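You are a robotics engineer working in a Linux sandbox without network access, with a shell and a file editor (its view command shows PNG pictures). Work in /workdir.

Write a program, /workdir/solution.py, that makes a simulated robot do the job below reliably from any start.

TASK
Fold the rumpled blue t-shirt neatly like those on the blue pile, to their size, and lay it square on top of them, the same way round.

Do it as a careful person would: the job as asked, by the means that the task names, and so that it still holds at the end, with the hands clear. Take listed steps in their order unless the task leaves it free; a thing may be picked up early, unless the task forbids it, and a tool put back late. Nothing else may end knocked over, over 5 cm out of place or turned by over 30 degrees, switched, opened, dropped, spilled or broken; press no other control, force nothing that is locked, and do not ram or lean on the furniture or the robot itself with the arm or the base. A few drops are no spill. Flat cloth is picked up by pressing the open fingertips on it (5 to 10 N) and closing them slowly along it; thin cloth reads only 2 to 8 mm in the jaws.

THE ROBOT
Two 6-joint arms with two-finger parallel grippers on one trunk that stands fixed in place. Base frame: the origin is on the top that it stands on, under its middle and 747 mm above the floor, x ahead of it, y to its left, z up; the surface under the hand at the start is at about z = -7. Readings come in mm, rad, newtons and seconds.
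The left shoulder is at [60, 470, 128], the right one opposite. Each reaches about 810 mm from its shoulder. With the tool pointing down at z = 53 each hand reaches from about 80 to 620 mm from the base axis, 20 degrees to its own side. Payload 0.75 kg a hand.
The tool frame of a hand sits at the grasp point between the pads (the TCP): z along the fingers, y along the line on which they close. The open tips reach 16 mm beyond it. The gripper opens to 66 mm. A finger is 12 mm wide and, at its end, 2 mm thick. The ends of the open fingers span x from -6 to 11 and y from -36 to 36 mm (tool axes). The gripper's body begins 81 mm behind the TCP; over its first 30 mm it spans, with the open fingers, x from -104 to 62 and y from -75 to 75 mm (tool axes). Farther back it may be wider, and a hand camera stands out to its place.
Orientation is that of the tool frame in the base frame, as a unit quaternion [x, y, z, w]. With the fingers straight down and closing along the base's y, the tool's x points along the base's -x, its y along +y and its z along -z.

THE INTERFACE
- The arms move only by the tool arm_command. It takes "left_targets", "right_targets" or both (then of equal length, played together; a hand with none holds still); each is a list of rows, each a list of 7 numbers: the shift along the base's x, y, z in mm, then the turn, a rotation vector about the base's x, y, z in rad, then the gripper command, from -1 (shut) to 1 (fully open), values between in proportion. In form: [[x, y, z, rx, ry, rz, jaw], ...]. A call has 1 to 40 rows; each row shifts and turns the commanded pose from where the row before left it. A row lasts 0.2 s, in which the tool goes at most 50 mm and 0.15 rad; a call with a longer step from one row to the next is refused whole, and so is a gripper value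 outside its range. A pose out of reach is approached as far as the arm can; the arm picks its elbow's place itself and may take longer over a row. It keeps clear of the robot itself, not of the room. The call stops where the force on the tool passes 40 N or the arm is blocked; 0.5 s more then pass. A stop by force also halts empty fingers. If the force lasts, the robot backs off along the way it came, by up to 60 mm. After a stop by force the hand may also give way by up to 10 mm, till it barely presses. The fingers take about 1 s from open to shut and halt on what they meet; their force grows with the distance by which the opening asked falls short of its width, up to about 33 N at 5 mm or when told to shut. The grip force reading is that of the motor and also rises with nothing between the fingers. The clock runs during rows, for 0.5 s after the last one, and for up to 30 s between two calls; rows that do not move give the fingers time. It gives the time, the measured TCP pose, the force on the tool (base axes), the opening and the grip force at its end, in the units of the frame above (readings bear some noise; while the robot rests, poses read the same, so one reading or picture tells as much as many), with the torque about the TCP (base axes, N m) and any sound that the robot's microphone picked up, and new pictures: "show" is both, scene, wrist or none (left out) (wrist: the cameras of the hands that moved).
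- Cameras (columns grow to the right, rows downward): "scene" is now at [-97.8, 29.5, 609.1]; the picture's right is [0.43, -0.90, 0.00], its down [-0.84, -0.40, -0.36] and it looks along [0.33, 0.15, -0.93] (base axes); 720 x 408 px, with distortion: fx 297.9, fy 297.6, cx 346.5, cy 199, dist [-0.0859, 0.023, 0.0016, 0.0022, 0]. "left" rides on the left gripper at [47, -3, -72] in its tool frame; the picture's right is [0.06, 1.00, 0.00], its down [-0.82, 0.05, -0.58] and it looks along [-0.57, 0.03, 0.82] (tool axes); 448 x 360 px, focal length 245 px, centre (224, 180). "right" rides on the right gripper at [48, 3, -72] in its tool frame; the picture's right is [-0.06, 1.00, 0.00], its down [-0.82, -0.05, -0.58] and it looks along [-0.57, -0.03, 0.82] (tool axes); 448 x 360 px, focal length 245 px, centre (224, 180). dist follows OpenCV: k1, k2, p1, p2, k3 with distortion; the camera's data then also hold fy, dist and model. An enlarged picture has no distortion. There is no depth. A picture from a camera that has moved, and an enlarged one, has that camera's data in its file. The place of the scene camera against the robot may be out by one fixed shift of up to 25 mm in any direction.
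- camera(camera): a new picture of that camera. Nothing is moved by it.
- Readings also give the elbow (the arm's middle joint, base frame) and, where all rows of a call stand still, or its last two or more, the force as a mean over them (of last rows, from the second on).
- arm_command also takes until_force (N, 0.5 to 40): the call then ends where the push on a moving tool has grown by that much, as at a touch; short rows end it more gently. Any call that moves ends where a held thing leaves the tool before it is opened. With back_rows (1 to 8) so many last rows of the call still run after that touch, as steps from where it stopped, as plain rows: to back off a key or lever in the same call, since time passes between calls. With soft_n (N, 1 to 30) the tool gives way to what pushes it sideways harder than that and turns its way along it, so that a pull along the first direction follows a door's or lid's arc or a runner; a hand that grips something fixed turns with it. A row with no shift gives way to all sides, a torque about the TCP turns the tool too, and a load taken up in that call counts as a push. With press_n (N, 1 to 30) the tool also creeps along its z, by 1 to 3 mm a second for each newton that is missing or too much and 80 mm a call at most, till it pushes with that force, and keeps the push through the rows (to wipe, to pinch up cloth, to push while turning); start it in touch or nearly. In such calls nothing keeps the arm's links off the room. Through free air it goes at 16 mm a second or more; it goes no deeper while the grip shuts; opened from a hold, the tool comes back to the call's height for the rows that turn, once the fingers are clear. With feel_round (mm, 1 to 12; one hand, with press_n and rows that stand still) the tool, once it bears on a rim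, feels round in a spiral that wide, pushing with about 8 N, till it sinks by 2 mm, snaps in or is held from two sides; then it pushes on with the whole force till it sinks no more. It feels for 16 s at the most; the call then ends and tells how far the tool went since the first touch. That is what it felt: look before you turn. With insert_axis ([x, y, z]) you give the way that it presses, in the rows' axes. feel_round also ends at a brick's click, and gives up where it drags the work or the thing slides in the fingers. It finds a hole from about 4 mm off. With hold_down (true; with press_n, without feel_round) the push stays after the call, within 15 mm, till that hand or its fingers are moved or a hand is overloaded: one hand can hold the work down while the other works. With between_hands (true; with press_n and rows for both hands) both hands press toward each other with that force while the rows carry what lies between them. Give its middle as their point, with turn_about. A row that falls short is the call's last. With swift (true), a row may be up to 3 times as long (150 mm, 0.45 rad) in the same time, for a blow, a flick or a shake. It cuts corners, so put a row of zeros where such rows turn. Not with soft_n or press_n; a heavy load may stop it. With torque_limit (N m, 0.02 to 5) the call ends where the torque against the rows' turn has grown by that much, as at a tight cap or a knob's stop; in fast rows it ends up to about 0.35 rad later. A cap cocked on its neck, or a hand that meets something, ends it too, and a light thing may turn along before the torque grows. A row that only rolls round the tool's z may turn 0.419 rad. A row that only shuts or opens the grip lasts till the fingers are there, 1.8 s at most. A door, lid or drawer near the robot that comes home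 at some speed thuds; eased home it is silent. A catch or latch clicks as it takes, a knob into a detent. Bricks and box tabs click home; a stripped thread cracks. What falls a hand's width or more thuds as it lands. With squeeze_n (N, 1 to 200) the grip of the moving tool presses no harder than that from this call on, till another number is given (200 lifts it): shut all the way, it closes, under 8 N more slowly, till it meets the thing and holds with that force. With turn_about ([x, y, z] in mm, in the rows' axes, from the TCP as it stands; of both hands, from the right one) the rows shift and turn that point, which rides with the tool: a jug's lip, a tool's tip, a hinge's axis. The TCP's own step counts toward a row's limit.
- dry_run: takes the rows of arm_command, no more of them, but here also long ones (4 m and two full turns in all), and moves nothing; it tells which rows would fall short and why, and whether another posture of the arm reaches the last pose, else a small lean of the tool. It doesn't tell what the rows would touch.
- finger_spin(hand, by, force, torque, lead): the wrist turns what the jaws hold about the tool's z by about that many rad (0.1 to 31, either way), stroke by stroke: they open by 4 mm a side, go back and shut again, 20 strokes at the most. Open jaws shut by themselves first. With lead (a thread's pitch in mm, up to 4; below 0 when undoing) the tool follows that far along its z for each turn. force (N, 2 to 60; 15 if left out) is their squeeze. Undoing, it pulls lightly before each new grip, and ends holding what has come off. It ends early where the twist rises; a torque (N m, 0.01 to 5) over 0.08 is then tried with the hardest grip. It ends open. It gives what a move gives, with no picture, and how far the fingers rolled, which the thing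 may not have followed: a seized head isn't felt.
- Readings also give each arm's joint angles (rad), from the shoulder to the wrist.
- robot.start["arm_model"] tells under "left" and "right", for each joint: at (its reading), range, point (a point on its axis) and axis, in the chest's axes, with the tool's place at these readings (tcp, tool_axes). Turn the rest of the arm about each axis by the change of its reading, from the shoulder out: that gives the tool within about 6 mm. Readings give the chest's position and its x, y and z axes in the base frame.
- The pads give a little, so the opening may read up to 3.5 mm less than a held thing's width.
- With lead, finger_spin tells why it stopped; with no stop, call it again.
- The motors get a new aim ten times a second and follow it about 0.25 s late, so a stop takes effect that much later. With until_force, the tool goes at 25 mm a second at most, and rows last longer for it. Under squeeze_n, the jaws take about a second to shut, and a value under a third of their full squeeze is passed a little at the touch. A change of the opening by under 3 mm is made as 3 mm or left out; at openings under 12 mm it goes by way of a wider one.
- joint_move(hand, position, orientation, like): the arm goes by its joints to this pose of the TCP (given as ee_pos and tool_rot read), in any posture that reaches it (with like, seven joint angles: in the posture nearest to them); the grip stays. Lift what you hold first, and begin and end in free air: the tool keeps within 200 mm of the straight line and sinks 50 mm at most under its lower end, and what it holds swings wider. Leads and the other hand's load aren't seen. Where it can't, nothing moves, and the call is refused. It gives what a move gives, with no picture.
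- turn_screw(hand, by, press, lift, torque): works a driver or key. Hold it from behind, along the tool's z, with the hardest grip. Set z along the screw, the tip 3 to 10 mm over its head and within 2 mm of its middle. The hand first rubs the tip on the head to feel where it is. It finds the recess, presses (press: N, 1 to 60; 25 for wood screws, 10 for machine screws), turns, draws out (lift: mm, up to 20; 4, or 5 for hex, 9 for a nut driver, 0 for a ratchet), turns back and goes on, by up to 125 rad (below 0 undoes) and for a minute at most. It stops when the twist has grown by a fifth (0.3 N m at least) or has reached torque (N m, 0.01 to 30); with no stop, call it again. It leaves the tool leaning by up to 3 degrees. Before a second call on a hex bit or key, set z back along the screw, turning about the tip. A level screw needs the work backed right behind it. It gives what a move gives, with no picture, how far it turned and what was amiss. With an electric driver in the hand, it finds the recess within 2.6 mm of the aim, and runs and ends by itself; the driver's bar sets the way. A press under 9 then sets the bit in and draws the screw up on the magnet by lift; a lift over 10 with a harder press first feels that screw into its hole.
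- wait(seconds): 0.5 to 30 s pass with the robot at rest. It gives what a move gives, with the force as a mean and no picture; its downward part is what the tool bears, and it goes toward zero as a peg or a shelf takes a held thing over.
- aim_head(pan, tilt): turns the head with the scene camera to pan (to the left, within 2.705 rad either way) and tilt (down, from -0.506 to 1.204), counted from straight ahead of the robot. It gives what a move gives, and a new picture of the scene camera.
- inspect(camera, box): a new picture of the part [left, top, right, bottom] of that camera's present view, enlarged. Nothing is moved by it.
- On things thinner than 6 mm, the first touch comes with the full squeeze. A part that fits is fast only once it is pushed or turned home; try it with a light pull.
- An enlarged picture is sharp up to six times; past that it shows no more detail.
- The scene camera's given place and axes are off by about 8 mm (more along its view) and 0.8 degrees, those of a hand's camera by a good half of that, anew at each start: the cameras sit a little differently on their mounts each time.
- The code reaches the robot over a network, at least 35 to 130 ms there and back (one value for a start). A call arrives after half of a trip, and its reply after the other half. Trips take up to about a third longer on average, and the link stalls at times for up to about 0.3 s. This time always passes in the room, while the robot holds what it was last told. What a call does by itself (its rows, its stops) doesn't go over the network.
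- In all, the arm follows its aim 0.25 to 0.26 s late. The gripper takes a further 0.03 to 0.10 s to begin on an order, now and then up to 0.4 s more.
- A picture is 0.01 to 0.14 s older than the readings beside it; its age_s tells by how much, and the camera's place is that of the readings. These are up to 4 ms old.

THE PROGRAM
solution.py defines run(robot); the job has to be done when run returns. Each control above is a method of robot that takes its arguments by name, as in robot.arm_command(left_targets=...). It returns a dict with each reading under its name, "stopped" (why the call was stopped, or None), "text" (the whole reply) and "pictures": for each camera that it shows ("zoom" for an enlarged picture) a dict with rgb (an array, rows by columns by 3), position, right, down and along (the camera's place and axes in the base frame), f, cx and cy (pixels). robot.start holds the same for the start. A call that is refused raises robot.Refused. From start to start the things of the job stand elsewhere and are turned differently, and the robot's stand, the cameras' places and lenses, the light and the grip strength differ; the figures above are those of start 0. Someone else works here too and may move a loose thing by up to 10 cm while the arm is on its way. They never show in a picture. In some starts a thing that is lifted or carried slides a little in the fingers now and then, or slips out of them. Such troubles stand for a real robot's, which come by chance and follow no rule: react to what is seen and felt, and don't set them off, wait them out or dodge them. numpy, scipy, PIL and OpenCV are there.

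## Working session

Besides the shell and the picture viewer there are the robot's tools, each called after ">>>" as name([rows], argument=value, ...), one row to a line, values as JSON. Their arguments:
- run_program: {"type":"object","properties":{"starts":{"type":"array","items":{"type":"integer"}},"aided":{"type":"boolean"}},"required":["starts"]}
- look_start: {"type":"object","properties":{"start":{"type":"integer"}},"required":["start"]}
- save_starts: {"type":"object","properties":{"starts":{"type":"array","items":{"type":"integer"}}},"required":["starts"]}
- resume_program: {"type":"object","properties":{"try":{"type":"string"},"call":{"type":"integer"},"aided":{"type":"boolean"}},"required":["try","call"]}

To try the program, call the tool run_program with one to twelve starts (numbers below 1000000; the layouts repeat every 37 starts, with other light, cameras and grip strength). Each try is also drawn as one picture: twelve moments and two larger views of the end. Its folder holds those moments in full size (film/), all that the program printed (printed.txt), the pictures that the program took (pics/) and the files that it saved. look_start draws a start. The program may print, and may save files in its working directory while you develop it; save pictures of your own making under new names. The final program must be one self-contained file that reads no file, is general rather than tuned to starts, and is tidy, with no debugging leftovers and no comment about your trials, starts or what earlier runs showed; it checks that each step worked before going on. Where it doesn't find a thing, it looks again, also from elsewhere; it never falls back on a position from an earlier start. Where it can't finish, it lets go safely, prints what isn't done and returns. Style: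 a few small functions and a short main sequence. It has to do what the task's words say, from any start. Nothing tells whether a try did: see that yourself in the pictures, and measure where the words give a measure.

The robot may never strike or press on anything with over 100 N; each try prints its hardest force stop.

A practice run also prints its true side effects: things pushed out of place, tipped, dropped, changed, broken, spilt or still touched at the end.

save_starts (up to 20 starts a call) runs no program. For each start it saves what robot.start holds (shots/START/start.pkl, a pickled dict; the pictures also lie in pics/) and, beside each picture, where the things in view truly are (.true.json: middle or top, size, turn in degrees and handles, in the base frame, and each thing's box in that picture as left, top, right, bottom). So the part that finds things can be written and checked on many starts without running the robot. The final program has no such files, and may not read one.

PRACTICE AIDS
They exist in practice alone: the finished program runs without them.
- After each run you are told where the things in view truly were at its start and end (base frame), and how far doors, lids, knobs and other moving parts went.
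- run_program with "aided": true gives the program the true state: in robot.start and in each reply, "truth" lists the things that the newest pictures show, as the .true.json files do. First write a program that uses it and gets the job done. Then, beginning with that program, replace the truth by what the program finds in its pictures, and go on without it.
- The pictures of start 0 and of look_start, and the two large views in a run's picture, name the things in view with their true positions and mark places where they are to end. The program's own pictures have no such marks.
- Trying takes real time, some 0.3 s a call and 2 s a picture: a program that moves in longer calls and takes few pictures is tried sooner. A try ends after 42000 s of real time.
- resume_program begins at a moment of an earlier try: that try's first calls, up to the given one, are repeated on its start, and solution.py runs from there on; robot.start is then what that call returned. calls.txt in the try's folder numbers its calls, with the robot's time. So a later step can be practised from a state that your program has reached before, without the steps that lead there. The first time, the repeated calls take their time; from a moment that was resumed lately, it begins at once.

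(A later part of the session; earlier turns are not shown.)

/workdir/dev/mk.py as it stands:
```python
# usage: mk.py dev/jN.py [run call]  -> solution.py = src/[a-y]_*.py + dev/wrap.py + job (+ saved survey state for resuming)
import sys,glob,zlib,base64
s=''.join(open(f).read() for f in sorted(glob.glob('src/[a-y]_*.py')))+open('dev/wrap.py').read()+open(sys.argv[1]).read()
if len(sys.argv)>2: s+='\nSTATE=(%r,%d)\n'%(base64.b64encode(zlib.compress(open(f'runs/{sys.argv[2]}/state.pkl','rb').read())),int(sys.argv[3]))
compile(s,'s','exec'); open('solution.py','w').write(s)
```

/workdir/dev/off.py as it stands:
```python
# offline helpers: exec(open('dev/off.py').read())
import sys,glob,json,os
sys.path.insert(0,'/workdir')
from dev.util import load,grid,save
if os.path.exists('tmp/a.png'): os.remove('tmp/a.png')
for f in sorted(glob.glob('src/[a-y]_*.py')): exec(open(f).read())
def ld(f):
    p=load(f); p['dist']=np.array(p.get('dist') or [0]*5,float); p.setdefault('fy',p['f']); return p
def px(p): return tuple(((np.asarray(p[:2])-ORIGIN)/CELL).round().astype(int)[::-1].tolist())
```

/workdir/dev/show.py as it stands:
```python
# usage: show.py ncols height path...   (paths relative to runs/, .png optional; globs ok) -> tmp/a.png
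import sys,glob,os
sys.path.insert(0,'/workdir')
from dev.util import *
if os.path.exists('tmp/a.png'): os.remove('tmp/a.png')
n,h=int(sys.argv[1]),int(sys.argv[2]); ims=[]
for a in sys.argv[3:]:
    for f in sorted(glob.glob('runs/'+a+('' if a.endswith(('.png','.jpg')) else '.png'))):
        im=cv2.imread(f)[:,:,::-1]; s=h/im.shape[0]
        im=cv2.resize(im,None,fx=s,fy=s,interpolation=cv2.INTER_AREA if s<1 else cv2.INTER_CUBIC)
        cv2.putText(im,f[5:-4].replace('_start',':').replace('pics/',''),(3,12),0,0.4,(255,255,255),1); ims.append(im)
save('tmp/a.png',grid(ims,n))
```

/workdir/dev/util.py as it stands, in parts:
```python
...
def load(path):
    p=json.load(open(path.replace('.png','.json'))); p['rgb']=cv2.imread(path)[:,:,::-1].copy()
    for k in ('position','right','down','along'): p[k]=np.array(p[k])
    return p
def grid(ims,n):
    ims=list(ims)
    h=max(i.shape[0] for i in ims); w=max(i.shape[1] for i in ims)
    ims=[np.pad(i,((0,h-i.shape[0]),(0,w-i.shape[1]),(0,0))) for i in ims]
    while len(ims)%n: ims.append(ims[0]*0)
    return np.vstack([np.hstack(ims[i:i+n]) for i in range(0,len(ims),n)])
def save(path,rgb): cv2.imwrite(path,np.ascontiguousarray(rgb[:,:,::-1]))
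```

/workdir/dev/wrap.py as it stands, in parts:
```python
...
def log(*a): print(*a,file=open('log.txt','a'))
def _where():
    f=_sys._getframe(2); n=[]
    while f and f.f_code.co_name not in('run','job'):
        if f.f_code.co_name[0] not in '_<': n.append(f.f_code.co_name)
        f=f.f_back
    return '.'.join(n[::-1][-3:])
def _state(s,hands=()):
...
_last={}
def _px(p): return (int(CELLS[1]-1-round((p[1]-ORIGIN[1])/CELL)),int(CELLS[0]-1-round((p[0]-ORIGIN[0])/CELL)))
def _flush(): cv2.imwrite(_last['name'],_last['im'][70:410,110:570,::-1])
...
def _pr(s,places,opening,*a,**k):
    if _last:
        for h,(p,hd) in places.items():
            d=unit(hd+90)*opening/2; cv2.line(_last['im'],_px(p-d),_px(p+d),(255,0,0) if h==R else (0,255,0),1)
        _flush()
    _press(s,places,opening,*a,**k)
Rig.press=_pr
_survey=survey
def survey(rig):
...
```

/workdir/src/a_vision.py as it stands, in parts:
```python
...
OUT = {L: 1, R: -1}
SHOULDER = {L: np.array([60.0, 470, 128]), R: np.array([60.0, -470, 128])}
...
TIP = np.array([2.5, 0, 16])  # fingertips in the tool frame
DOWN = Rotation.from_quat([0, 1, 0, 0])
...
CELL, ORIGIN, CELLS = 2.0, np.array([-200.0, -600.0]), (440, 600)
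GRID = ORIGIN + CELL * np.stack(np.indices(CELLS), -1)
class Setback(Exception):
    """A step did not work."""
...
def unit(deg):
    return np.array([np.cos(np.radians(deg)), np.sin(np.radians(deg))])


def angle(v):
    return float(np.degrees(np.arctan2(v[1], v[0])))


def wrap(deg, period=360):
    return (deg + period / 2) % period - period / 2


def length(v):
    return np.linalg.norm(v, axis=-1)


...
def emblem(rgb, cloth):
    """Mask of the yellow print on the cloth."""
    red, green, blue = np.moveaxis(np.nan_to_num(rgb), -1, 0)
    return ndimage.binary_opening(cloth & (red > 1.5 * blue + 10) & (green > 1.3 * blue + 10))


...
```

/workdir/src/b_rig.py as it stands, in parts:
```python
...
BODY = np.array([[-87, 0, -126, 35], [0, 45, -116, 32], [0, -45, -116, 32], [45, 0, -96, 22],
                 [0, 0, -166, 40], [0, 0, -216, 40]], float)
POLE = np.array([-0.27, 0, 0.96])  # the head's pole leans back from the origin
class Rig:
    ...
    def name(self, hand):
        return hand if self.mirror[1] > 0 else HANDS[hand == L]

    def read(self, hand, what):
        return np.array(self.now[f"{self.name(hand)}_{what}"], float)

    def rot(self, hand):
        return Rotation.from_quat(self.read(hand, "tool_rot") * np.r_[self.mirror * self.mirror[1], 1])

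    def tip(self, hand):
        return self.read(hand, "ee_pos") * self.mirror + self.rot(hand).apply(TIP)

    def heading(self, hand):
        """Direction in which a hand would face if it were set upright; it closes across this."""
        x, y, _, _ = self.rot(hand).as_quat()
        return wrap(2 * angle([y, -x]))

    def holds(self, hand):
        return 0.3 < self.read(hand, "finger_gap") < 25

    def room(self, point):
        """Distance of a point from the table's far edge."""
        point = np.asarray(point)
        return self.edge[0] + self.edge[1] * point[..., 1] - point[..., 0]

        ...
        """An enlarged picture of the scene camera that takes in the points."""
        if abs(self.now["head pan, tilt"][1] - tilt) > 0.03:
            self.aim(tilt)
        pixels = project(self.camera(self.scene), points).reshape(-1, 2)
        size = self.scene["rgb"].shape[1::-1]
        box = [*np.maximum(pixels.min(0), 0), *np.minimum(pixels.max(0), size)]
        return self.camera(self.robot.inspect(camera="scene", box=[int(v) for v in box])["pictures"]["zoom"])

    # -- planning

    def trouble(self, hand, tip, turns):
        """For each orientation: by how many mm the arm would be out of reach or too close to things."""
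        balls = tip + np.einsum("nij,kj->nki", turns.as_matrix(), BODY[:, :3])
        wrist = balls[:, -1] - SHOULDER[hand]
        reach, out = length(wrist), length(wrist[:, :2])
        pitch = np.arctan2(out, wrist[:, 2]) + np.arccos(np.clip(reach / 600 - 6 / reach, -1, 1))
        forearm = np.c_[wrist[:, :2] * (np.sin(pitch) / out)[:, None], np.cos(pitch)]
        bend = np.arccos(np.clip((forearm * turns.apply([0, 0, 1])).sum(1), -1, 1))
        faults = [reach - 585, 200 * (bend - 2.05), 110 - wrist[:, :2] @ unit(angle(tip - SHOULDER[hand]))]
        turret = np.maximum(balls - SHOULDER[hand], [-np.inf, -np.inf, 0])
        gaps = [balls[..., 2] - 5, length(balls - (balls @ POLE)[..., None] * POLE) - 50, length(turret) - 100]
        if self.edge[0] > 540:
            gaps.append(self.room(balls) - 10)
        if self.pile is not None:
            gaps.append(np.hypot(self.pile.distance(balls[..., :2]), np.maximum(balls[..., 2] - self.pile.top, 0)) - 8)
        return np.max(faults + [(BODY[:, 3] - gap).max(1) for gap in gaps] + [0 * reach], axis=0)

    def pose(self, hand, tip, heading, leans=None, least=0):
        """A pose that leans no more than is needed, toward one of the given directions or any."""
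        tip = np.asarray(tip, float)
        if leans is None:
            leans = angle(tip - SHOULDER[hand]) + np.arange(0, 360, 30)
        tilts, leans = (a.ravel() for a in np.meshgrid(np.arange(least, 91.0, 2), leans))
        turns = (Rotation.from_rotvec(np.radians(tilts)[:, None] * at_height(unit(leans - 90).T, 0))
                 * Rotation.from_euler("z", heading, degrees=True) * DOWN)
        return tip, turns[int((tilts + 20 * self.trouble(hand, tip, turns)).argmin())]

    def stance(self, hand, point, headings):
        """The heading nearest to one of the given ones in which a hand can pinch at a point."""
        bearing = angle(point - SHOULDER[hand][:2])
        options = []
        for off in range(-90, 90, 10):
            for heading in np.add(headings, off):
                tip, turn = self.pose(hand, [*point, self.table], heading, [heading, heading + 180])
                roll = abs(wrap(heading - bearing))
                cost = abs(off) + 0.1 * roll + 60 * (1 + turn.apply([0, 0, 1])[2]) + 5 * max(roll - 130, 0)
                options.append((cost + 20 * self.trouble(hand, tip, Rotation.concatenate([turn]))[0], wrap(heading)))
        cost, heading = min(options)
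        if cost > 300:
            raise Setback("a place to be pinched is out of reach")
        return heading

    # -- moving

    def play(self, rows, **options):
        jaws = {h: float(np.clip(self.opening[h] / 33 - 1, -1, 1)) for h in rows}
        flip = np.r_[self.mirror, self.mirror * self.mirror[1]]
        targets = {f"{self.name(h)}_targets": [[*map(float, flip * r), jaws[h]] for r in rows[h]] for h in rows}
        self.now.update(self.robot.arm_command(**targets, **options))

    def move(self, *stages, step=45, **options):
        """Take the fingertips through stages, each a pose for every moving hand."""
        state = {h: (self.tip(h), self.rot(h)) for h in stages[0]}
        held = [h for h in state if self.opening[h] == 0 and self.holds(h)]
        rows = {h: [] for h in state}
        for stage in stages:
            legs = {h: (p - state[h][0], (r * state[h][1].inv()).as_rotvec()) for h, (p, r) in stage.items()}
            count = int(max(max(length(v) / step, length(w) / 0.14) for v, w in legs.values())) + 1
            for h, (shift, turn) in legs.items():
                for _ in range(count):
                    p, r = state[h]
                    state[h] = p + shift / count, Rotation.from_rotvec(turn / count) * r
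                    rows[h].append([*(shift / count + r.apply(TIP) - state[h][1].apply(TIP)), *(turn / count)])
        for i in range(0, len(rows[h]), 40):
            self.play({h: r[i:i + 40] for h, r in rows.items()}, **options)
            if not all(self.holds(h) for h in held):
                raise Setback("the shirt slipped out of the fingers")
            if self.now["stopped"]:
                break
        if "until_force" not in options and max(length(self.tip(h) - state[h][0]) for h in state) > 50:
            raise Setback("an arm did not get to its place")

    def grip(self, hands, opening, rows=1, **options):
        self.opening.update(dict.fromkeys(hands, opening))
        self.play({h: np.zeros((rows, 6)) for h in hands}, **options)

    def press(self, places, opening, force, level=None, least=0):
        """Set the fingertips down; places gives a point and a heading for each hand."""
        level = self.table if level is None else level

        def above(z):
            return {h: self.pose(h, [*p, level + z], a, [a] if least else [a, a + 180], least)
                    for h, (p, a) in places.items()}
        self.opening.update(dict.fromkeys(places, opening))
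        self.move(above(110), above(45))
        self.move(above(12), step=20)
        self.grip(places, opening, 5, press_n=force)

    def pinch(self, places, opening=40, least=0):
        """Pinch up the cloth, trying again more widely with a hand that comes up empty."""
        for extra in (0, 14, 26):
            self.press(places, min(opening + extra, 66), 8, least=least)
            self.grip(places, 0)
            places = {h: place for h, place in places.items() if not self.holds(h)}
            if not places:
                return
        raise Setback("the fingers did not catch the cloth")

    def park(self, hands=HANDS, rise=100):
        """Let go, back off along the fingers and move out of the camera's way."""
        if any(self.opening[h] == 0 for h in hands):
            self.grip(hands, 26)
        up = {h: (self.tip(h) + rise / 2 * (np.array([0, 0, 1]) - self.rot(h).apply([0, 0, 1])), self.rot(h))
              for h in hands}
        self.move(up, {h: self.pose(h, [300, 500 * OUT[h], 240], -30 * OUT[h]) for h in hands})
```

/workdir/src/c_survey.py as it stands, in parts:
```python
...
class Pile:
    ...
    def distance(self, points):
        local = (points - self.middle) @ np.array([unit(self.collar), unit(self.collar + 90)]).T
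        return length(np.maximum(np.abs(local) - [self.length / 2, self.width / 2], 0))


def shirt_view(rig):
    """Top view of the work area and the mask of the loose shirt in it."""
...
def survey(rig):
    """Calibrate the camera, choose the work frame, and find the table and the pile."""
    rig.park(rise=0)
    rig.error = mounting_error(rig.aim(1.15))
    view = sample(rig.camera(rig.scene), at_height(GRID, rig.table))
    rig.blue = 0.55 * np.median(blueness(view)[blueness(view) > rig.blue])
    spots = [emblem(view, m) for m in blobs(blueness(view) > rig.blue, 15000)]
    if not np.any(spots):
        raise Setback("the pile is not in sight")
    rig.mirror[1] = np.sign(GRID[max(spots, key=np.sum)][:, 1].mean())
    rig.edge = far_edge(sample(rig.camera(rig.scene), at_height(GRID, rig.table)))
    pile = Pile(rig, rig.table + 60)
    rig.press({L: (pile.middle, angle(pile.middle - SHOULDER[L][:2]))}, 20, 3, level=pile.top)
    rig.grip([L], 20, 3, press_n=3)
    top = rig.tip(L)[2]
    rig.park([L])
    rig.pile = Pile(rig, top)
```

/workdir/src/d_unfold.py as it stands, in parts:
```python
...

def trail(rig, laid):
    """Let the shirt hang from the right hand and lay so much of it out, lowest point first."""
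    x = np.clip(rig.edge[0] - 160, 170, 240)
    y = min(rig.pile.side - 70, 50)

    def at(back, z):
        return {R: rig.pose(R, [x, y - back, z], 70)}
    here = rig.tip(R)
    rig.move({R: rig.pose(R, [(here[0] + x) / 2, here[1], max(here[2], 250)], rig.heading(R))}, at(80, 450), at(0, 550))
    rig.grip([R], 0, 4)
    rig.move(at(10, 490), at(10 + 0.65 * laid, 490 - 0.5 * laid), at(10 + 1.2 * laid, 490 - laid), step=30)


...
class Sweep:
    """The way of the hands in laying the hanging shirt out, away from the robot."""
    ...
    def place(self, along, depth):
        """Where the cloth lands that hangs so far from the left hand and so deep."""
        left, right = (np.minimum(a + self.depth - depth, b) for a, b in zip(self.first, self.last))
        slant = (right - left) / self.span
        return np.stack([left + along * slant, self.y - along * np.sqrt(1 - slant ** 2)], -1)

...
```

View /workdir/tmp/a.png

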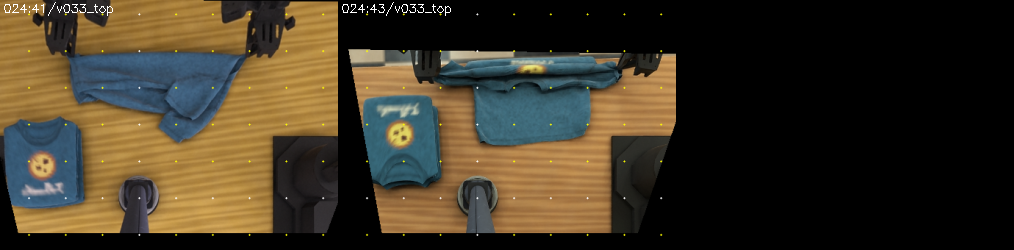

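```bash
cd /workdir && tail -13 runs/024_start37/log.txt | cut -c1-100; tail -4 runs/024_start40/log.txt | cut -c1-230; grep -h -E "press.grip|pinch.grip" runs/024_start{39,40,58,45,43}/log.txt | grep -v survey| cut -c1-90;  python3 - <<'E'
exec(open('dev/off.py').read())
ims=[]
for n,k in ((37,0),(41,0),(41,1),(40,1),(39,1),(58,1),(45,1),(43,1),(38,1)):
    f=sorted(glob.glob(f'runs/024_start{n}/v*top.png'))[k]
    im=cv2.imread(f)[60:240,150:350,::-1].copy(); cv2.putText(im,str(n),(3,12),0,0.4,(255,255,255),1); ims.append(im)
a=grid(ims,5); ims=[]
for n in (39,45,58):
    f=sorted(glob.glob(f'runs/024_start{n}/v*top.png'))[-1]
    im=cv2.imread(f)[20:240,70:403,::-1].copy(); cv2.putText(im,str(n),(3,12),0,0.4,(255,255,255),1); ims.append(im)
b=grid(ims,3)
save('tmp/a.png',np.vstack([a[:,:b.shape[1]],b[:,:a.shape[1]]]))
E
```

```text
pinch.press.move #11 t16.1 r13  |r [188,-302,47] h-27 t1 F[0,-1,4] g40.0  T[[205,-160,-9],[186,-224,
pinch.press.move #12 t17.1 r17  |r [184,-303,8] h-27 t0 F[0,1,5] g40.0  T[[205,-160,-9],[186,-224,-8
pinch.press.grip #13 t18.7 r33  |r [184,-303,-2] h-27 t0 F[0,0,6] g40.0  T[[205,-160,-9],[186,-224,-
take_tip.pinch.grip #14 t20.1 r48  |r [183,-304,-3] h-27 t0 F[1,1,5] g0.0  T[[205,-160,-9],[186,-224
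pinch.press.move #15 t21.7 r56  |r [183,-301,44] h-27 t0 F[-1,0,4] g54.1  T[[205,-160,-9],[186,-224,
pinch.press.move #16 t22.6 r60  |r [184,-304,7] h-27 t0 F[-1,1,6] g54.1  T[[205,-160,-9],[186,-224,-
pinch.press.grip #17 t24.2 r71  |r [185,-304,-4] h-27 t0 F[1,0,6] g54.1  T[[205,-160,-9],[186,-224,-
take_tip.pinch.grip #18 t25.8 r81  |r [185,-305,-5] h-27 t0 F[0,-1,5] g0.0  T[[205,-160,-9],[186,-22
pinch.press.move #19 t27.4 r88  |r [183,-302,43] h-27 t0 F[1,-1,5] g66.0  T[[205,-160,-9],[186,-224,
pinch.press.move #20 t28.4 r93  |r [183,-303,7] h-27 t0 F[0,0,5] g66.0  T[[205,-160,-9],[186,-224,-8
pinch.press.grip #21 t30.0 r104  |r [184,-302,-3] h-27 t0 F[0,1,6] g66.0  T[[205,-160,-9],[186,-224,
take_tip.pinch.grip #22 t31.6 r116  |r [183,-303,-4] h-27 t0 F[1,1,3] g0.0  T[[205,-160,-9],[186,-22
FAILED the fingers did not catch the cloth
spread.move #23 t45.8 r273  |l [246,126,359] h-90 t8 F[-2,1,-6] g2.3 |r [241,-203,382] h90 t7 F[-5,-7,-11] g6.1  T[[200,31,297],[244,121,360],[252,31,36],[247,-205,375],[266,-195,153]]
spread.tighten.move #24 t46.6 r277  |r [243,-218,379] h90 t6 F[5,8,11] g6.1  T[[203,22,314],[244,122,362],[259,26,42],[249,-220,372],[264,-205,151]]
spread.tighten.move #25 t54.9 r330 stopped in row 20 (right hand): the held thing left the tool; the commanded pose |r [243,-402,396] h90 t7 F[1,0,3] g0.0  T[[246,199,113],[243,122,362],[249,127,34],[247,30,18],[256,70,4]]
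FAILED the shirt slipped out of the fingers
pinch.press.grip #13 t18.7 r43  |r [103,-128,-2] h66 t0 F[0,0,18] g40.2  T[[182,-202,-6],[
take_tip.pinch.grip #14 t20.0 r61  |r [108,-128,-2] h66 t1 F[5,-1,22] g3.1  T[[182,-202,-6
pinch.press.grip #21 t35.6 r169  |l [233,-20,-3] h4 t1 F[1,-3,8] g39.8  T[[222,-127,24],[2
take_tip.pinch.grip #22 t36.8 r179  |l [232,-21,-3] h4 t1 F[1,0,10] g3.2  T[[223,-117,20],
pinch.press.grip #13 t18.9 r47  |r [123,-140,1] h74 t1 F[-1,0,15] g40.1  T[[209,-200,0],[2
take_tip.pinch.grip #14 t24.6 r117  |r [127,-141,1] h74 t1 F[4,-1,18] g7.6  T[[209,-200,0]
pinch.press.grip #21 t40.9 r235  |l [285,-48,0] h-36 t0 F[6,-11,15] g39.8  T[[199,-136,24]
take_tip.pinch.grip #22 t42.3 r247  |l [281,-53,0] h-36 t2 F[6,-17,14] g2.5  T[[202,-134,2
pinch.press.grip #13 t19.0 r42  |r [178,0,0] h72 t1 F[0,3,12] g40.0  T[[260,-68,-2],[304,-
take_tip.pinch.grip #14 t20.5 r63  |r [183,0,0] h72 t1 F[4,6,15] g2.9  T[[260,-68,-2],[304
pinch.press.grip #21 t36.4 r183  |l [276,-38,0] h-25 t1 F[1,-4,11] g40.0  T[[206,-160,14],
take_tip.pinch.grip #22 t37.9 r197  |l [273,-42,0] h-25 t2 F[5,-15,13] g2.9  T[[211,-155,1
pinch.press.grip #13 t19.0 r39  |r [188,-180,-3] h75 t1 F[-1,0,15] g40.0  T[[276,-239,-5],
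take_tip.pinch.grip #14 t24.6 r114  |r [192,-180,-3] h76 t1 F[4,0,18] g6.8  T[[276,-239,-5
pinch.press.grip #21 t40.5 r251  |l [296,-124,0] h-26 t22 F[-6,15,8] g40.0  T[[226,-238,26
take_tip.pinch.grip #22 t41.9 r264  |l [296,-126,0] h-26 t22 F[-5,15,4] g2.4  T[[230,-233,
pinch.press.grip #13 t19.7 r36  |r [37,-106,-6] h68 t0 F[-1,0,14] g40.0  T[[128,-168,-4],[
take_tip.pinch.grip #14 t21.1 r52  |r [38,-105,-7] h68 t1 F[0,1,9] g0.0  T[[128,-168,-4],[
pinch.press.grip #17 t25.3 r74  |r [37,-105,-3] h68 t0 F[1,-1,14] g54.3  T[[128,-168,-4],[
take_tip.pinch.grip #18 t26.9 r88  |r [38,-104,-5] h69 t1 F[0,0,10] g2.3  T[[128,-168,-4],
pinch.press.grip #25 t43.5 r192  |l [155,2,-3] h-164 t1 F[0,0,9] g39.8  T[[253,-261,15],[1
take_tip.pinch.grip #26 t44.9 r204  |l [155,1,-3] h-164 t1 F[0,2,11] g3.0  T[[253,-261,16]
```

View /workdir/tmp/a.png

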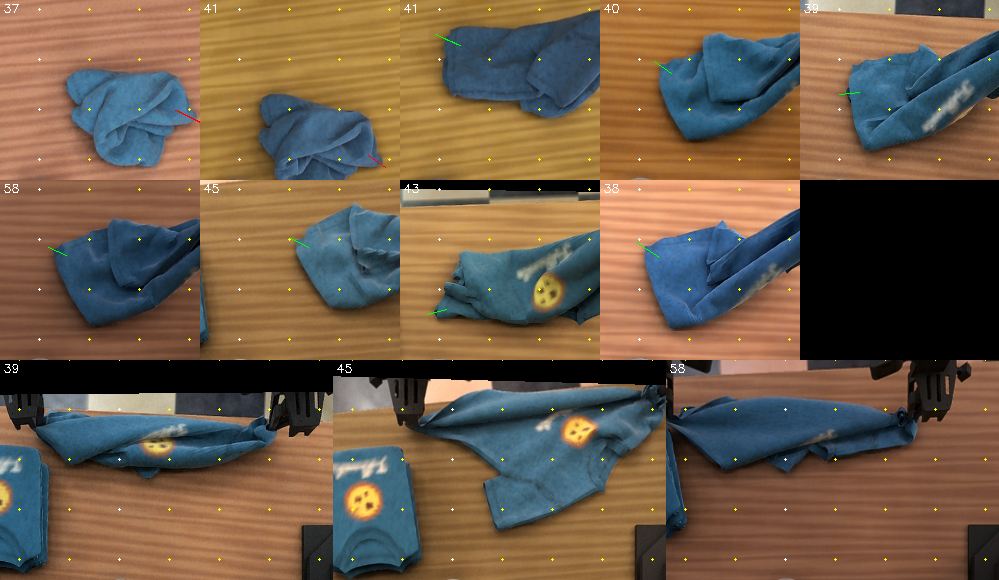

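```bash
cd /workdir
cat > dev/fit.py <<'E'
HALF=np.array([[158,0],[163,265],[200,242],[258,325],[138,385],[95,420],[57,448],[30,436]],float)
PATTERN=np.r_[HALF,HALF[::-1]*[-1,1]]
RIM=np.concatenate([np.linspace(p,q,int(length(q-p)/5),endpoint=False) for p,q in zip(PATTERN,np.roll(PATTERN,-1,0))])
PRINT=np.array([0,318.])
def inside(step):
    p=np.mgrid[-260:261:step,0:450:step].reshape(2,-1).T.astype(float)
    d=np.array([cv2.pointPolygonTest(PATTERN.astype(np.float32),tuple(q),True) for q in p]); return p[d>=0],d[d>=0]
def hang(pts,a,b):
    e=(b-a)/length(b-a); q=pts-a
    return q@e,np.abs(q@[-e[1],e[0]])
def fit(mask,sw,spot):
    P,_=inside(6.5); C,d=inside(13); C=C[d<55]
    m=cv2.resize(mask.astype(np.float32),None,fx=.2,fy=.2,interpolation=cv2.INTER_AREA)>.5
    res=[]
    for a in C[C[:,0]>=0]:
        for b in C[np.abs(length(C-a)-sw.span)<14]:
            for lag in (0,20,40):
                al,dp=hang(P,a,b)
                q=((sw.place(al,dp-lag)-ORIGIN)/10).astype(int)
                im=np.zeros_like(m); im[q[:,0],q[:,1]]=1
                s=(im&m).sum()/(im|m).sum()
                al,dp=hang(PRINT,a,b)
                e=0 if spot is None else length(sw.place(al,dp-lag)-spot)
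                res.append((s-e/1000,s,e,a,b,lag))
    res.sort(key=lambda r:-r[0]); return res
E
python3 - <<'E'
exec(open('dev/off.py').read()); exec(open('dev/fit.py').read())
import time,pickle
ims=[]
for n in (45,43,41,39,58):
    z=np.load(sorted(glob.glob(f'runs/024_start{n}/m*.npz'))[-1]); v=z['view'].astype(np.float32); mask=z['mask']
    sw=Sweep.__new__(Sweep); sw.__dict__=pickle.load(open(f'runs/024_start{n}/sweep.pkl','rb'))
    em=emblem(v,mask); spot=GRID[em].mean(0) if em.sum()>50 else None
    t=time.time(); res=fit(mask,sw,spot); r=res[0]
    alt=next(x for x in res if length(x[3]-r[3])+length(x[4]-r[4])>200)
    print(n,round(sw.span),em.sum(),len(res),round(time.time()-t,1),[np.round(x,2).tolist() for x in r],'alt',[np.round(x,2).tolist() for x in alt])
    im=v.astype(np.uint8).copy()
    al,dp=hang(np.r_[RIM,[PRINT]],r[3],r[4])
    for q in sw.place(al,dp-r[5]): cv2.circle(im,px(q),0,(255,0,255),-1)
    ims.append(im[130:340,80:420][::-1,::-1])
save('tmp/a.png',grid(ims,3))
E
```

```text
45 481 701 1389 0.2 [0.76, 0.76, 9.32, [156.0, 0.0], [-169.0, 338.0], 20] alt [0.55, 0.64, 90.32, [247.0, 312.0], [-221.0, 273.0], 40]
43 496 0 384 0.1 [0.71, 0.71, 0, [247.0, 325.0], [-234.0, 299.0], 40] alt [0.69, 0.69, 0, [247.0, 325.0], [-156.0, 39.0], 0]
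41 444 0 8865 1.0 [0.81, 0.81, 0, [13.0, 0.0], [-26.0, 429.0], 20] alt [0.78, 0.78, 0, [130.0, 377.0], [-156.0, 52.0], 20]
39 445 367 8337 1.1 [0.34, 0.35, 3.47, [156.0, 117.0], [-221.0, 338.0], 40] alt [0.33, 0.34, 5.13, [247.0, 312.0], [-156.0, 156.0], 40]
58 461 0 4164 0.5 [0.52, 0.52, 0, [52.0, 442.0], [-26.0, 0.0], 40] alt [0.52, 0.52, 0, [156.0, 39.0], [-143.0, 377.0], 40]
```

View /workdir/tmp/a.png

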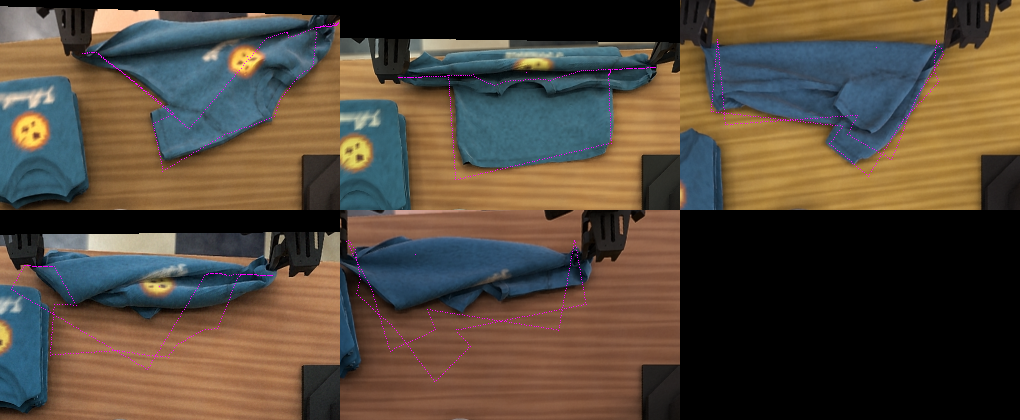

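```bash
cd /workdir && cat > src/c_z_pattern.py <<'E'


# A flat shirt: u across from its middle, v up from its hem. Its sides are folded in along u = +-FOLD.
HEM, CUFF, SLEEVE, FOLD, NECK = np.array([[158, 0], [205, 238], [255, 325], [95, 420], [57, 448]], float)
HALF = np.array([HEM, [163, 262], CUFF, SLEEVE, [138, 388], FOLD, NECK, [30, 436]])
PATTERN = np.r_[HALF, HALF[::-1] * [-1, 1]]
RIM = np.concatenate([np.linspace(a, b, int(length(b - a) / 5), endpoint=False)
                      for a, b in zip(PATTERN, np.roll(PATTERN, -1, 0))])


def turned(points, deg):
    return np.asarray(points) @ np.array([unit(deg), unit(deg + 90)])


class Shirt:
    """The flat pattern, matched to the part of the shirt that lies on the table in front of the hands."""

    def __init__(self, view, mask, flat):
        self.flat, self.face_up = flat, emblem(view, mask).sum() * CELL ** 2 > 150
        self.depth = CELL * (ndimage.distance_transform_edt(mask) - ndimage.distance_transform_edt(~mask))
        votes = cv2.resize(np.float32(flat * (2.0 * mask - 1)), None, fx=0.25, fy=0.25, interpolation=cv2.INTER_AREA)
        cell, middle, found = 4 * CELL, np.array([0, 240]), []
        for turn in range(-180, 180, 3):
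            shape = turned(PATTERN - middle, turn)[:, ::-1] / cell + 40
            stencil = cv2.fillPoly(np.zeros((81, 81), np.float32), [np.int32(shape * 8)], 1, shift=3)
            score = cv2.filter2D(votes, -1, stencil, borderType=cv2.BORDER_CONSTANT)
            best = ORIGIN + cell * (np.array(np.unravel_index(score.argmax(), score.shape)) + 0.4)
            found.append((score.max() / votes.clip(0).sum(), *(best - turned(middle, turn)), turn))
        self.found = found
        self.match, *pose = max(found)
        self.pose, self.misfit = self.refine(np.array(pose), np.ones(len(RIM)))

    def refine(self, start, weights):
        """The pose that best lays the weighted rim on the outline, and how far off it still is."""
        def read(field, pose):
            cells = (pose[:2] + turned(RIM, pose[2]) - ORIGIN) / CELL
            return ndimage.map_coordinates(field, cells.T, order=1, output=float)
        weights = weights * read(self.flat, start)
        pose = least_squares(lambda p: np.r_[weights * read(self.depth, p), 0.1 * (p - start)], start,
                             loss="soft_l1", f_scale=3).x
        return pose, np.abs(read(self.depth, pose)) @ weights / max(weights.sum(), 1e-6)

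    def find(self, point):
        """Where a point of the pattern lies, how the cloth is turned there, and the misfit around it."""
        pose, misfit = self.refine(self.pose, np.exp(-(length(RIM - point) / 130) ** 2))
        return pose[:2] + turned(point, pose[2]), pose[2], misfit

    def spot(self, place):
        """The point of the pattern that lies at a place."""
        return turned(place - self.pose[:2], -self.pose[2])
E
python3 - <<'E'
exec(open('dev/off.py').read())
import time,pickle
ims=[]
for n in (45,43,41,39,58):
    z=np.load(sorted(glob.glob(f'runs/024_start{n}/m*.npz'))[-1]); v=z['view'].astype(np.float32); mask=z['mask']
    sw=Sweep.__new__(Sweep); sw.__dict__=pickle.load(open(f'runs/024_start{n}/sweep.pkl','rb'))
    a,b=sw.place(0,0),sw.place(sw.span,0); nrm=unit(angle(b-a)-90)
    flat=(GRID-a)@nrm>55
    t=time.time(); s=Shirt(v,mask,flat)
    alt=max(f for f in s.found if abs(wrap(f[3]-s.pose[2]))>25)
    print(n,round(time.time()-t,2),round(s.match,2),s.pose.round(),round(s.misfit,1),s.face_up,'alt',np.round(alt,2),s.spot(a).round(),s.spot(b).round())
    im=v.astype(np.uint8).copy()
    for q in s.pose[:2]+turned(np.r_[RIM,[[0,318]]],s.pose[2]): cv2.circle(im,px(q),0,(255,0,255),-1)
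    for p in (HEM,SLEEVE,FOLD):
        for k in (1,-1):
            q,t,m=s.find(p*[k,1])
            if (q-a)@nrm>55: cv2.circle(im,px(q),2,(255,255,0),-1); print('  ',p*[k,1],q.round(),round(t),round(m,1))
    ims.append(im[130:340,80:420][::-1,::-1])
save('tmp/a.png',grid(ims,3))
E
```

```text
45 0.19 0.93 [555.  13. 144.] 5.3 True alt [   0.82  237.36 -257.76  -63.  ] [183.  61.] [-143.  414.]
   [255. 325.] [157. -90.] 137 3.2
   [ 95. 420.] [ 224. -263.] 147 5.0
43 0.18 0.92 [ 154. -157.  -84.] 6.3 False alt [  0.86 549.72  -5.76 129.  ] [-251.  195.] [243. 166.]
   [158.   0.] [ 170. -305.] -85 5.7
   [-158.    0.] [145.  -3.] -87 4.3
41 0.2 0.93 [427. 164. 173.] 5.8 False alt [   0.88  268.16 -223.32  -39.  ] [46.  6.] [ -6. 446.]
   [158.   0.] [270. 181.] 175 4.7
   [255. 325.] [ 137. -124.] 171 6.9
   [ 95. 420.] [ 302. -244.] 183 6.8
39 0.2 0.76 [701.  46. 120.] 4.0 True alt [  0.75 700.48 -95.51  57.  ] [261. 237.] [-117.  472.]
   [255. 325.] [298. 113.] 116 4.5
   [ 95. 420.] [289. -81.] 122 3.4
58 0.2 0.76 [712. -15.  64.] 5.7 False alt [  0.76 308.51 -13.89 -84.  ] [ 65. 400.] [-350.  199.]
   [-255.  325.] [ 307. -102.] 66 7.2
   [-95. 420.] [293.  86.] 64 5.5
```

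View /workdir/tmp/a.png

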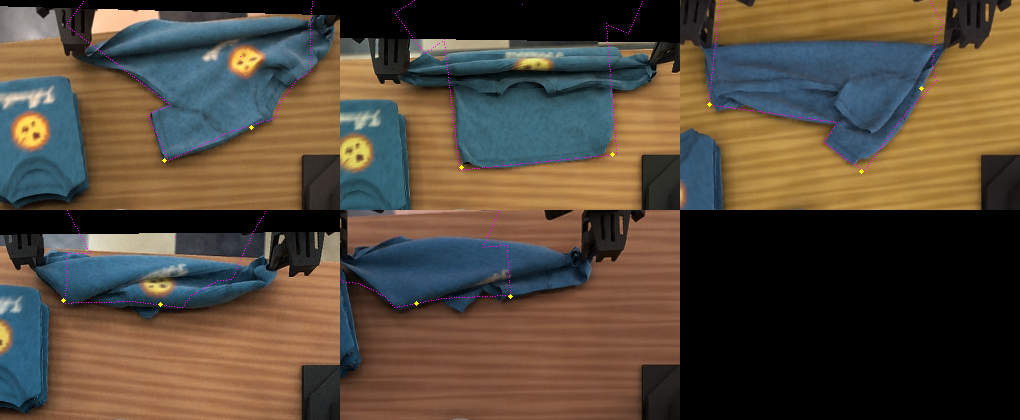

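```bash
cd /workdir
python3 - <<'E'
s=open('src/b_rig.py').read()
a=s.index("    # -- planning")
s=s[:a]+'''    # -- planning

    def options(self, hand, tip, heading, roll=0, strict=False):
        """Orientations of a hand, their costs and the places of the gripper's balls, the best first.

        The hand closes across its heading, pitches along it and rolls about it (fingers to its left).
        """
        pitches, rolls = (a.ravel() for a in np.meshgrid(np.arange(-48, 91, 3), roll if strict else np.arange(-70, 71, 5)))
        turns = Rotation.from_euler("ZXY", np.c_[np.full(len(rolls), heading), rolls, -pitches], degrees=True) * DOWN
        balls = np.asarray(tip, float) + np.einsum("nij,kj->nki", turns.as_matrix(), BODY[:, :3])
        wrist = balls[:, -1] - SHOULDER[hand]
        reach, out = length(wrist), length(wrist[:, :2])
        slope = np.arctan2(out, wrist[:, 2]) + np.arccos(np.clip(reach / 600 - 6 / reach, -1, 1))
        forearm = np.c_[wrist[:, :2] * (np.sin(slope) / out)[:, None], np.cos(slope)]
        bend = np.arccos(np.clip((forearm * turns.apply([0, 0, 1])).sum(1), -1, 1))
        gaps = [balls[..., 2] - 5, length(balls - (balls @ POLE)[..., None] * POLE) - 50,
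                length(np.maximum(balls - SHOULDER[hand], [-np.inf, -np.inf, 0])) - 100]
        if self.edge[0] > 540:
            gaps.append(self.room(balls) - 10)
        if self.pile is not None:
            gaps.append(np.hypot(self.pile.distance(balls[..., :2]), np.maximum(balls[..., 2] - self.pile.top, 0)) - 8)
        faults = [0 * reach, reach - 585, 200 * (bend - 2.1), 100 - wrist[:, :2] @ unit(angle(tip - SHOULDER[hand]))]
        fault = np.max(faults + [(BODY[:, 3] - gap).max(1) for gap in gaps], axis=0)
        costs = (pitches ** 2 + 3 * (rolls - roll) ** 2) / 40 + 30 * fault
        best = np.argsort(costs)[:150]
        return turns[best], costs[best], balls[best]

    def poses(self, stage):
        """The poses for a stage, which gives a place and a heading for each hand, with the hands apart."""
        turns, costs, balls = zip(*[self.options(h, *goal) for h, goal in stage.items()])
        best = [0] * len(stage)
        if len(stage) == 2 and length(balls[0][0, 0] - balls[1][0, 0]) < 400:
            gaps = length(balls[0][:, None, :, None] - balls[1][None, :, None]) - BODY[:, 3] - BODY[:, 3:]
            total = costs[0][:, None] + costs[1] + 30 * np.maximum(20 - gaps.min((2, 3)), 0)
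            best = np.unravel_index(total.argmin(), total.shape)
        return {h: (np.asarray(stage[h][0], float), t[int(i)]) for h, t, i in zip(stage, turns, best)}

    def stance(self, hand, point, headings):
        """The heading nearest to one of the given ones in which a hand can pinch at a point."""
        bearing = angle(point - SHOULDER[hand][:2])
        found = []
        for off in range(-90, 90, 10):
            for heading in np.add(headings, off):
                twist = abs(wrap(heading - bearing))
                cost = self.options(hand, [*point, self.table], heading, 0, True)[1][0]
                found.append((0.4 * cost + abs(off) + 0.1 * twist + 5 * max(twist - 140, 0), wrap(heading)))
        cost, heading = min(found)
        if cost > 250:
            raise Setback("a place to be pinched is out of reach")
        return heading

    # -- moving

    def play(self, rows, **options):
        jaws = {h: float(np.clip(self.opening[h] / 33 - 1, -1, 1)) for h in rows}
        flip = np.r_[self.mirror, self.mirror * self.mirror[1]]
        targets = {f"{self.name(h)}_targets": [[*map(float, flip * r), jaws[h]] for r in rows[h]] for h in rows}
        self.now.update(self.robot.arm_command(**targets, **options))

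    def follow(self, poses, step=45, **options):
        """Take the fingertips along straight lines through the poses."""
        state = {h: (self.tip(h), self.rot(h)) for h in poses[0]}
        held = [h for h in state if self.opening[h] == 0 and self.holds(h)]
        rows = {h: [] for h in state}
        for pose in poses:
            legs = {h: (p - state[h][0], (r * state[h][1].inv()).as_rotvec()) for h, (p, r) in pose.items()}
            count = int(max(max(length(v) / step, length(w) / 0.14) for v, w in legs.values())) + 1
            for h, (shift, turn) in legs.items():
                for _ in range(count):
                    p, r = state[h]
                    state[h] = p + shift / count, Rotation.from_rotvec(turn / count) * r
                    rows[h].append([*(shift / count + r.apply(TIP) - state[h][1].apply(TIP)), *(turn / count)])
        for i in range(0, len(rows[h]), 40):
            self.play({h: r[i:i + 40] for h, r in rows.items()}, **options)
            if not all(self.holds(h) for h in held):
                raise Setback("the shirt slipped out of the fingers")
            if self.now["stopped"]:
                break
        if "until_force" not in options and max(length(self.tip(h) - state[h][0]) for h in state) > 50:
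            raise Setback("an arm did not get to its place")

    def move(self, *stages, **options):
        self.follow([self.poses(stage) for stage in stages], **options)

    def shift(self, shifts, **options):
        self.follow([{h: (self.tip(h) + v, self.rot(h)) for h, v in shifts.items()}], **options)

    def grip(self, hands, opening, rows=1, **options):
        self.opening.update(dict.fromkeys(hands, opening))
        self.play({h: np.zeros((rows, 6)) for h in hands}, **options)

    def press(self, places, opening, force, level):
        """Set the fingertips down at a point and a heading for each hand; gives the height they reach."""
        def above(z):
            return {h: ([*point, level + z], heading, 0, True) for h, (point, heading) in places.items()}
        self.opening.update(dict.fromkeys(places, opening))
        self.move(above(110), above(45))
        self.move(above(8), step=20)
        for _ in range(4):
            before = np.array([self.tip(h)[2] for h in places])
            self.grip(places, opening, 5, press_n=force)
            heights = np.array([self.tip(h)[2] for h in places])
            if max(before - heights) < force:
                return heights.min()
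        raise Setback("the fingers found no surface")

    def pinch(self, places):
        """Pinch up the cloth, trying again more widely with a hand that comes up empty."""
        empty = places
        for opening in (40, 54, 66):
            self.table = (self.table + self.press(empty, opening, 8, self.table) - 1) / 2
            self.grip(empty, 0)
            empty = {h: place for h, place in places.items() if not self.holds(h)}
            if not empty:
                return self.shift(dict.fromkeys(places, [0, 0, 35]))
        raise Setback("the fingers did not catch the cloth")

    def release(self, hands, rise=90):
        """Let go and back off along the fingers."""
        self.grip(hands, 26)
        self.shift({h: rise / 2 * ([0, 0, 1] - self.rot(h).apply([0, 0, 1])) for h in hands})

    def park(self, hands=HANDS):
        """Move up and out of the camera's way."""
        self.follow([{h: (np.maximum(self.tip(h), [-np.inf, -np.inf, 130]), self.rot(h)) for h in hands},
                     self.poses({h: ([300, 480 * OUT[h], 240], -45 * OUT[h]) for h in hands})])
'''
s=s.replace('''        """Direction in which a hand would face if it were set upright; it closes across this."""
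        x, y, _, _ = self.rot(hand).as_quat()
        return wrap(2 * angle([y, -x]))''','''        return wrap(angle(self.rot(hand).apply([0, 1, 0])) - 90)''')
open('src/b_rig.py','w').write(s)

s=open('src/c_survey.py').read()
s=s.replace("rig.park(rise=0)","rig.park()")
s=s.replace('''    rig.press({L: (pile.middle, angle(pile.middle - SHOULDER[L][:2]))}, 20, 3, level=pile.top)
    rig.grip([L], 20, 3, press_n=3)
    top = rig.tip(L)[2]
''','''    top = rig.press({L: (pile.middle, angle(pile.middle - SHOULDER[L][:2]))}, 20, 3, pile.top + 6)
''')
open('src/c_survey.py','w').write(s)

s=open('src/d_unfold.py').read()
a=s.index("def trail")
s=s[:a]+'''def trail(rig, laid=270):
    """Let the shirt hang from the right hand and lay so much of it out, lowest point first."""
    x = np.clip(rig.edge[0] - 160, 170, 240)
    y = min(rig.pile.side - 70, 50)

    def at(back, z):
        return {R: ([x, y - back, z], 70)}
    here = rig.tip(R)
    rig.move({R: ([(here[0] + x) / 2, here[1], max(here[2], 250)], rig.heading(R))}, at(80, 450), at(0, 530))
    rig.grip([R], 0, 4)
    rig.move(at(10, 490), at(10 + 0.65 * laid, 490 - 0.5 * laid), at(10 + 1.2 * laid, 490 - laid), step=30)


def tighten(rig):
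    """Draw the right hand away from the left until the cloth between them is taut; gives their distance."""
    away = rig.tip(R) - rig.tip(L)
    away /= length(away)
    rig.shift({R: 20 * away})
    rig.shift({R: 190 * away}, step=10, until_force=4)
    return length(rig.tip(R) - rig.tip(L)) - 4


def lay_out(rig, depth, crease=False):
    """Hang the shirt from both hands and lay it out away from the robot, along the table's far edge.

    With crease, the hands hold a shoulder and the hem's corner, and that side is folded in on the way.
    """
    away, lever = -angle([1, rig.edge[1]]), 52
    y = turned(rig.pile.middle, -away)[1] - rig.pile.width / 2 + (-45 if crease else 20)
    last = min(rig.edge[0] - 35, 365 if crease else 420)
    first = last - depth if crease else max(last - depth, 75)

    def stage(x, z, span, swing=0):
        left, right = turned([[x - lever * unit(swing)[1], y], [x, y - span]], away)
        out = right - SHOULDER[R][:2]
        push = out * max(115 / length(out) - 1, 0)
        high = max(z + lever * unit(swing)[0], rig.pile.top + 50 - 4 * rig.pile.distance(left + push))
        return {L: ([*(left + push), high], away - 90, swing / 3), R: ([*(right + push), z], away + 90, swing / 3)}
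    apart = length(rig.tip(L) - rig.tip(R)) - 30
    rig.move({h: (np.maximum(rig.tip(h), [130, -np.inf, 170]), rig.heading(h)) for h in HANDS}, stage(260, 350, apart))
    span = np.sqrt(tighten(rig) ** 2 - lever ** 2)
    rig.move(stage(first, depth + 40, span), step=35)
    rig.move(stage(first, depth + 25, span))
    stages = [stage(min(first + depth - z, last), rig.table + z + 10, span) for z in np.linspace(depth, 0, 8)]
    rig.move(*stages, *[stage(last, rig.table + 10, span, swing) for swing in (45, 85) if crease], step=35)


def laid_shirt(rig):
    """The shirt as it lies in front of the hands that have laid it out."""
    view, mask = shirt_view(rig)
    ahead = (GRID - rig.tip(R)[:2]) @ unit(-angle([1, rig.edge[1]]))
    return Shirt(view, mask, (ahead < -50) & ~rig.pile.shadow & np.isfinite(view[..., 0]))
'''
open('src/d_unfold.py','w').write(s)
s=open('dev/wrap.py').read()
s=s.replace("_survey=survey","""_init=Shirt.__init__
def _i(s,*a,**k):
    _init(s,*a,**k); log('shirt',round(s.match,2),s.pose.round(),round(s.misfit,1),'up' if s.face_up else 'down')
    for p in s.pose[:2]+turned(RIM[::2],s.pose[2]): cv2.circle(_last['im'],_px(p),0,(255,0,255),-1)
    _flush()
Shirt.__init__=_i
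_survey=survey""").replace("n[::-1][-3:]","[x for x in n[::-1] if x!='follow'][-3:]")
open('dev/wrap.py','w').write(s)
E
cat > dev/j3.py <<'E'
def job(rig):
    s=laid_shirt(rig)
    side=np.sign(s.spot(rig.tip(L)[:2])[0])
    p,turn,m=s.find((FOLD-[0,22])*[side,1])
    rig.release([R])
    rig.pinch({R:(p,rig.stance(R,p,[turn-90]))})
    lay_out(rig,330,True)
    laid_shirt(rig)
    rig.release(HANDS); shirt_view(rig)
E
python3 dev/mk.py dev/j3.py 024_start45 28; tail -3 runs/024_start45/calls.txt | cut -c1-100
```

```text
27 56.1 s arm_command
28 59.7 s arm_command
29 59.8 s inspect
```

>>> resume_program(try="024_start45", call=28, aided=true)

```text
start 45: the program ran to its end; ended at 69 s after 7 calls; force stops 0; side effects: shop shirt is still touched; picture: runs/025_start45/film.png
truly, at the start (base frame, mm): rumpled blue t-shirt middle [295.0, -241.0, 19.0], its own corners (two of the hem, then the upper outer ends) [[276.0, -239.0, -5.0], [324.0, -285.0, -5.0], [355.0, -314.0, -1.0], [212.0, -188.0, -6.0]], the middle of its top edge [326.0, -351.0, -5.0], 24% lying open; folded blue t-shirt middle [176.0, 163.0, 45.0], turned 96.0 degrees
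truly, at the end (base frame, mm): rumpled blue t-shirt middle [341.0, -126.0, 4.0], its own corners (two of the hem, then the upper outer ends) [[317.0, -85.0, -5.0], [363.0, 78.0, 7.0], [133.0, -88.0, -6.0], [403.0, -277.0, 20.0]], the middle of its top edge [301.0, -285.0, -5.0], 52% lying open; folded blue t-shirt middle [172.0, 160.0, 3.0], turned 95.0 degrees; folded blue t-shirt middle [176.0, 163.0, 45.0], turned 96.0 degrees; folded blue t-shirt middle [163.0, 162.0, 24.0], turned 97.0 degrees
```

```bash
cd /workdir; cut -c1-260 runs/025_start45/log.txt; python3 dev/show.py 2 380 '025_*/v*top'
```

```text
shirt 0.93 [556.  12. 144.] 5.2 up
release.grip #31 t63.5 r413  |r [420,-395,8] h90 t0 F[-1,0,-1] g26.0  T[[317,-85,-5],[363,78,7],[133,-88,-6],[403,-277,20],[302,-286,-5]]
release.shift #32 t64.5 r418  |r [420,-410,80] h89 t2 F[-1,0,-6] g26.0  T[[317,-85,-5],[363,78,7],[133,-88,-5],[403,-277,20],[302,-286,-5]]
pinch.press.move #33 t66.7 r427  |r [243,-248,59] h57 t2 F[1,1,4] g40.0  T[[317,-85,-5],[363,78,7],[133,-88,-5],[403,-277,20],[302,-286,-5]]
pinch.press.move #34 t67.9 r432  |r [236,-244,2] h57 t0 F[2,1,3] g40.0  T[[317,-85,-5],[363,78,7],[133,-88,-5],[403,-277,20],[302,-286,-5]]
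pinch.press.grip #35 t69.4 r441  |r [237,-243,-4] h57 t1 F[1,-1,17] g40.0  T[[317,-85,-5],[363,78,7],[133,-88,-6],[403,-277,20],[301,-285,-5]]
FAILED Traceback (most recent call last):
  File "solution.py", line 611, in run
    job(rig)
    ~~~^^^^^
  File "solution.py", line 619, in job
    rig.pinch({R:(p,rig.stance(R,p,[turn-90]))})
    ~~~~~~~~~^^^^^^^^^^^^^^^^^^^^^^^^^^^^^^^^^^^
  File "solution.py", line 341, in pinch
    self.table = (self.table + self.press(empty, opening, 8, self.table) - 1) / 2
                  ~~~~~~~~~~~^~~~~~~~~~~~~~~~~~~~~~~~~~~~~~~~~~~~~~~~~~~
TypeError: unsupported operand type(s) for +: 'float' and 'NoneType'
```

View /workdir/tmp/a.png

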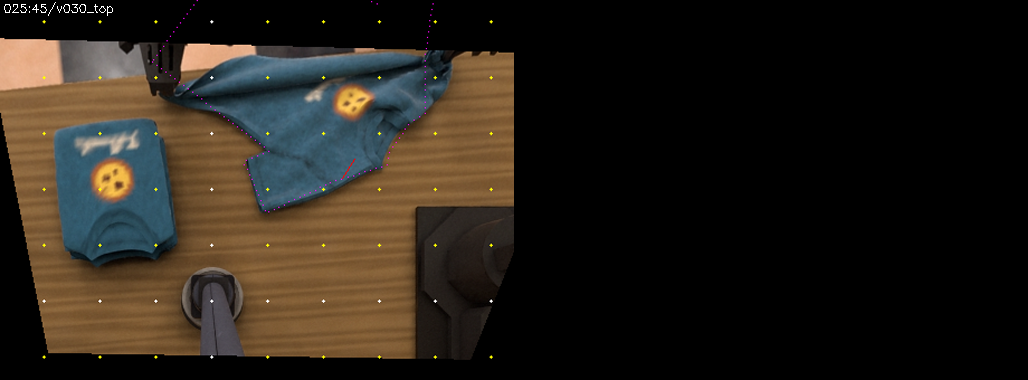

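```bash
cd /workdir && sed -i 's/^    _press(s,places,opening,\*a,\*\*k)/    return _press(s,places,opening,*a,**k)/' dev/wrap.py && python3 - <<'E'
s=open('src/d_unfold.py').read()
s=s.replace('''    rig.move(*stages, *[stage(last, rig.table + 10, span, swing) for swing in (45, 85) if crease], step=35)
''','''    stages += [stage(last, rig.table + 10, span - slack, swing * crease) for slack, swing in ((0, 45), (0, 85), (15, 85))]
    rig.move(*stages, step=35)
''')
open('src/d_unfold.py','w').write(s)
E
cat > dev/j3.py <<'E'
def job(rig):
    for i in range(3): rig.shift({R:[0,12,0]})
    s=laid_shirt(rig)
    side=np.sign(s.spot(rig.tip(L)[:2])[0])
    p,turn,m=s.find((FOLD-[0,22])*[side,1])
    rig.release([R])
    rig.pinch({R:(p,rig.stance(R,p,[turn-90]))})
    lay_out(rig,330,True)
    laid_shirt(rig)
    rig.release(HANDS); shirt_view(rig)
E
python3 dev/mk.py dev/j3.py 024_start45 28
```

```text
(no output)
```

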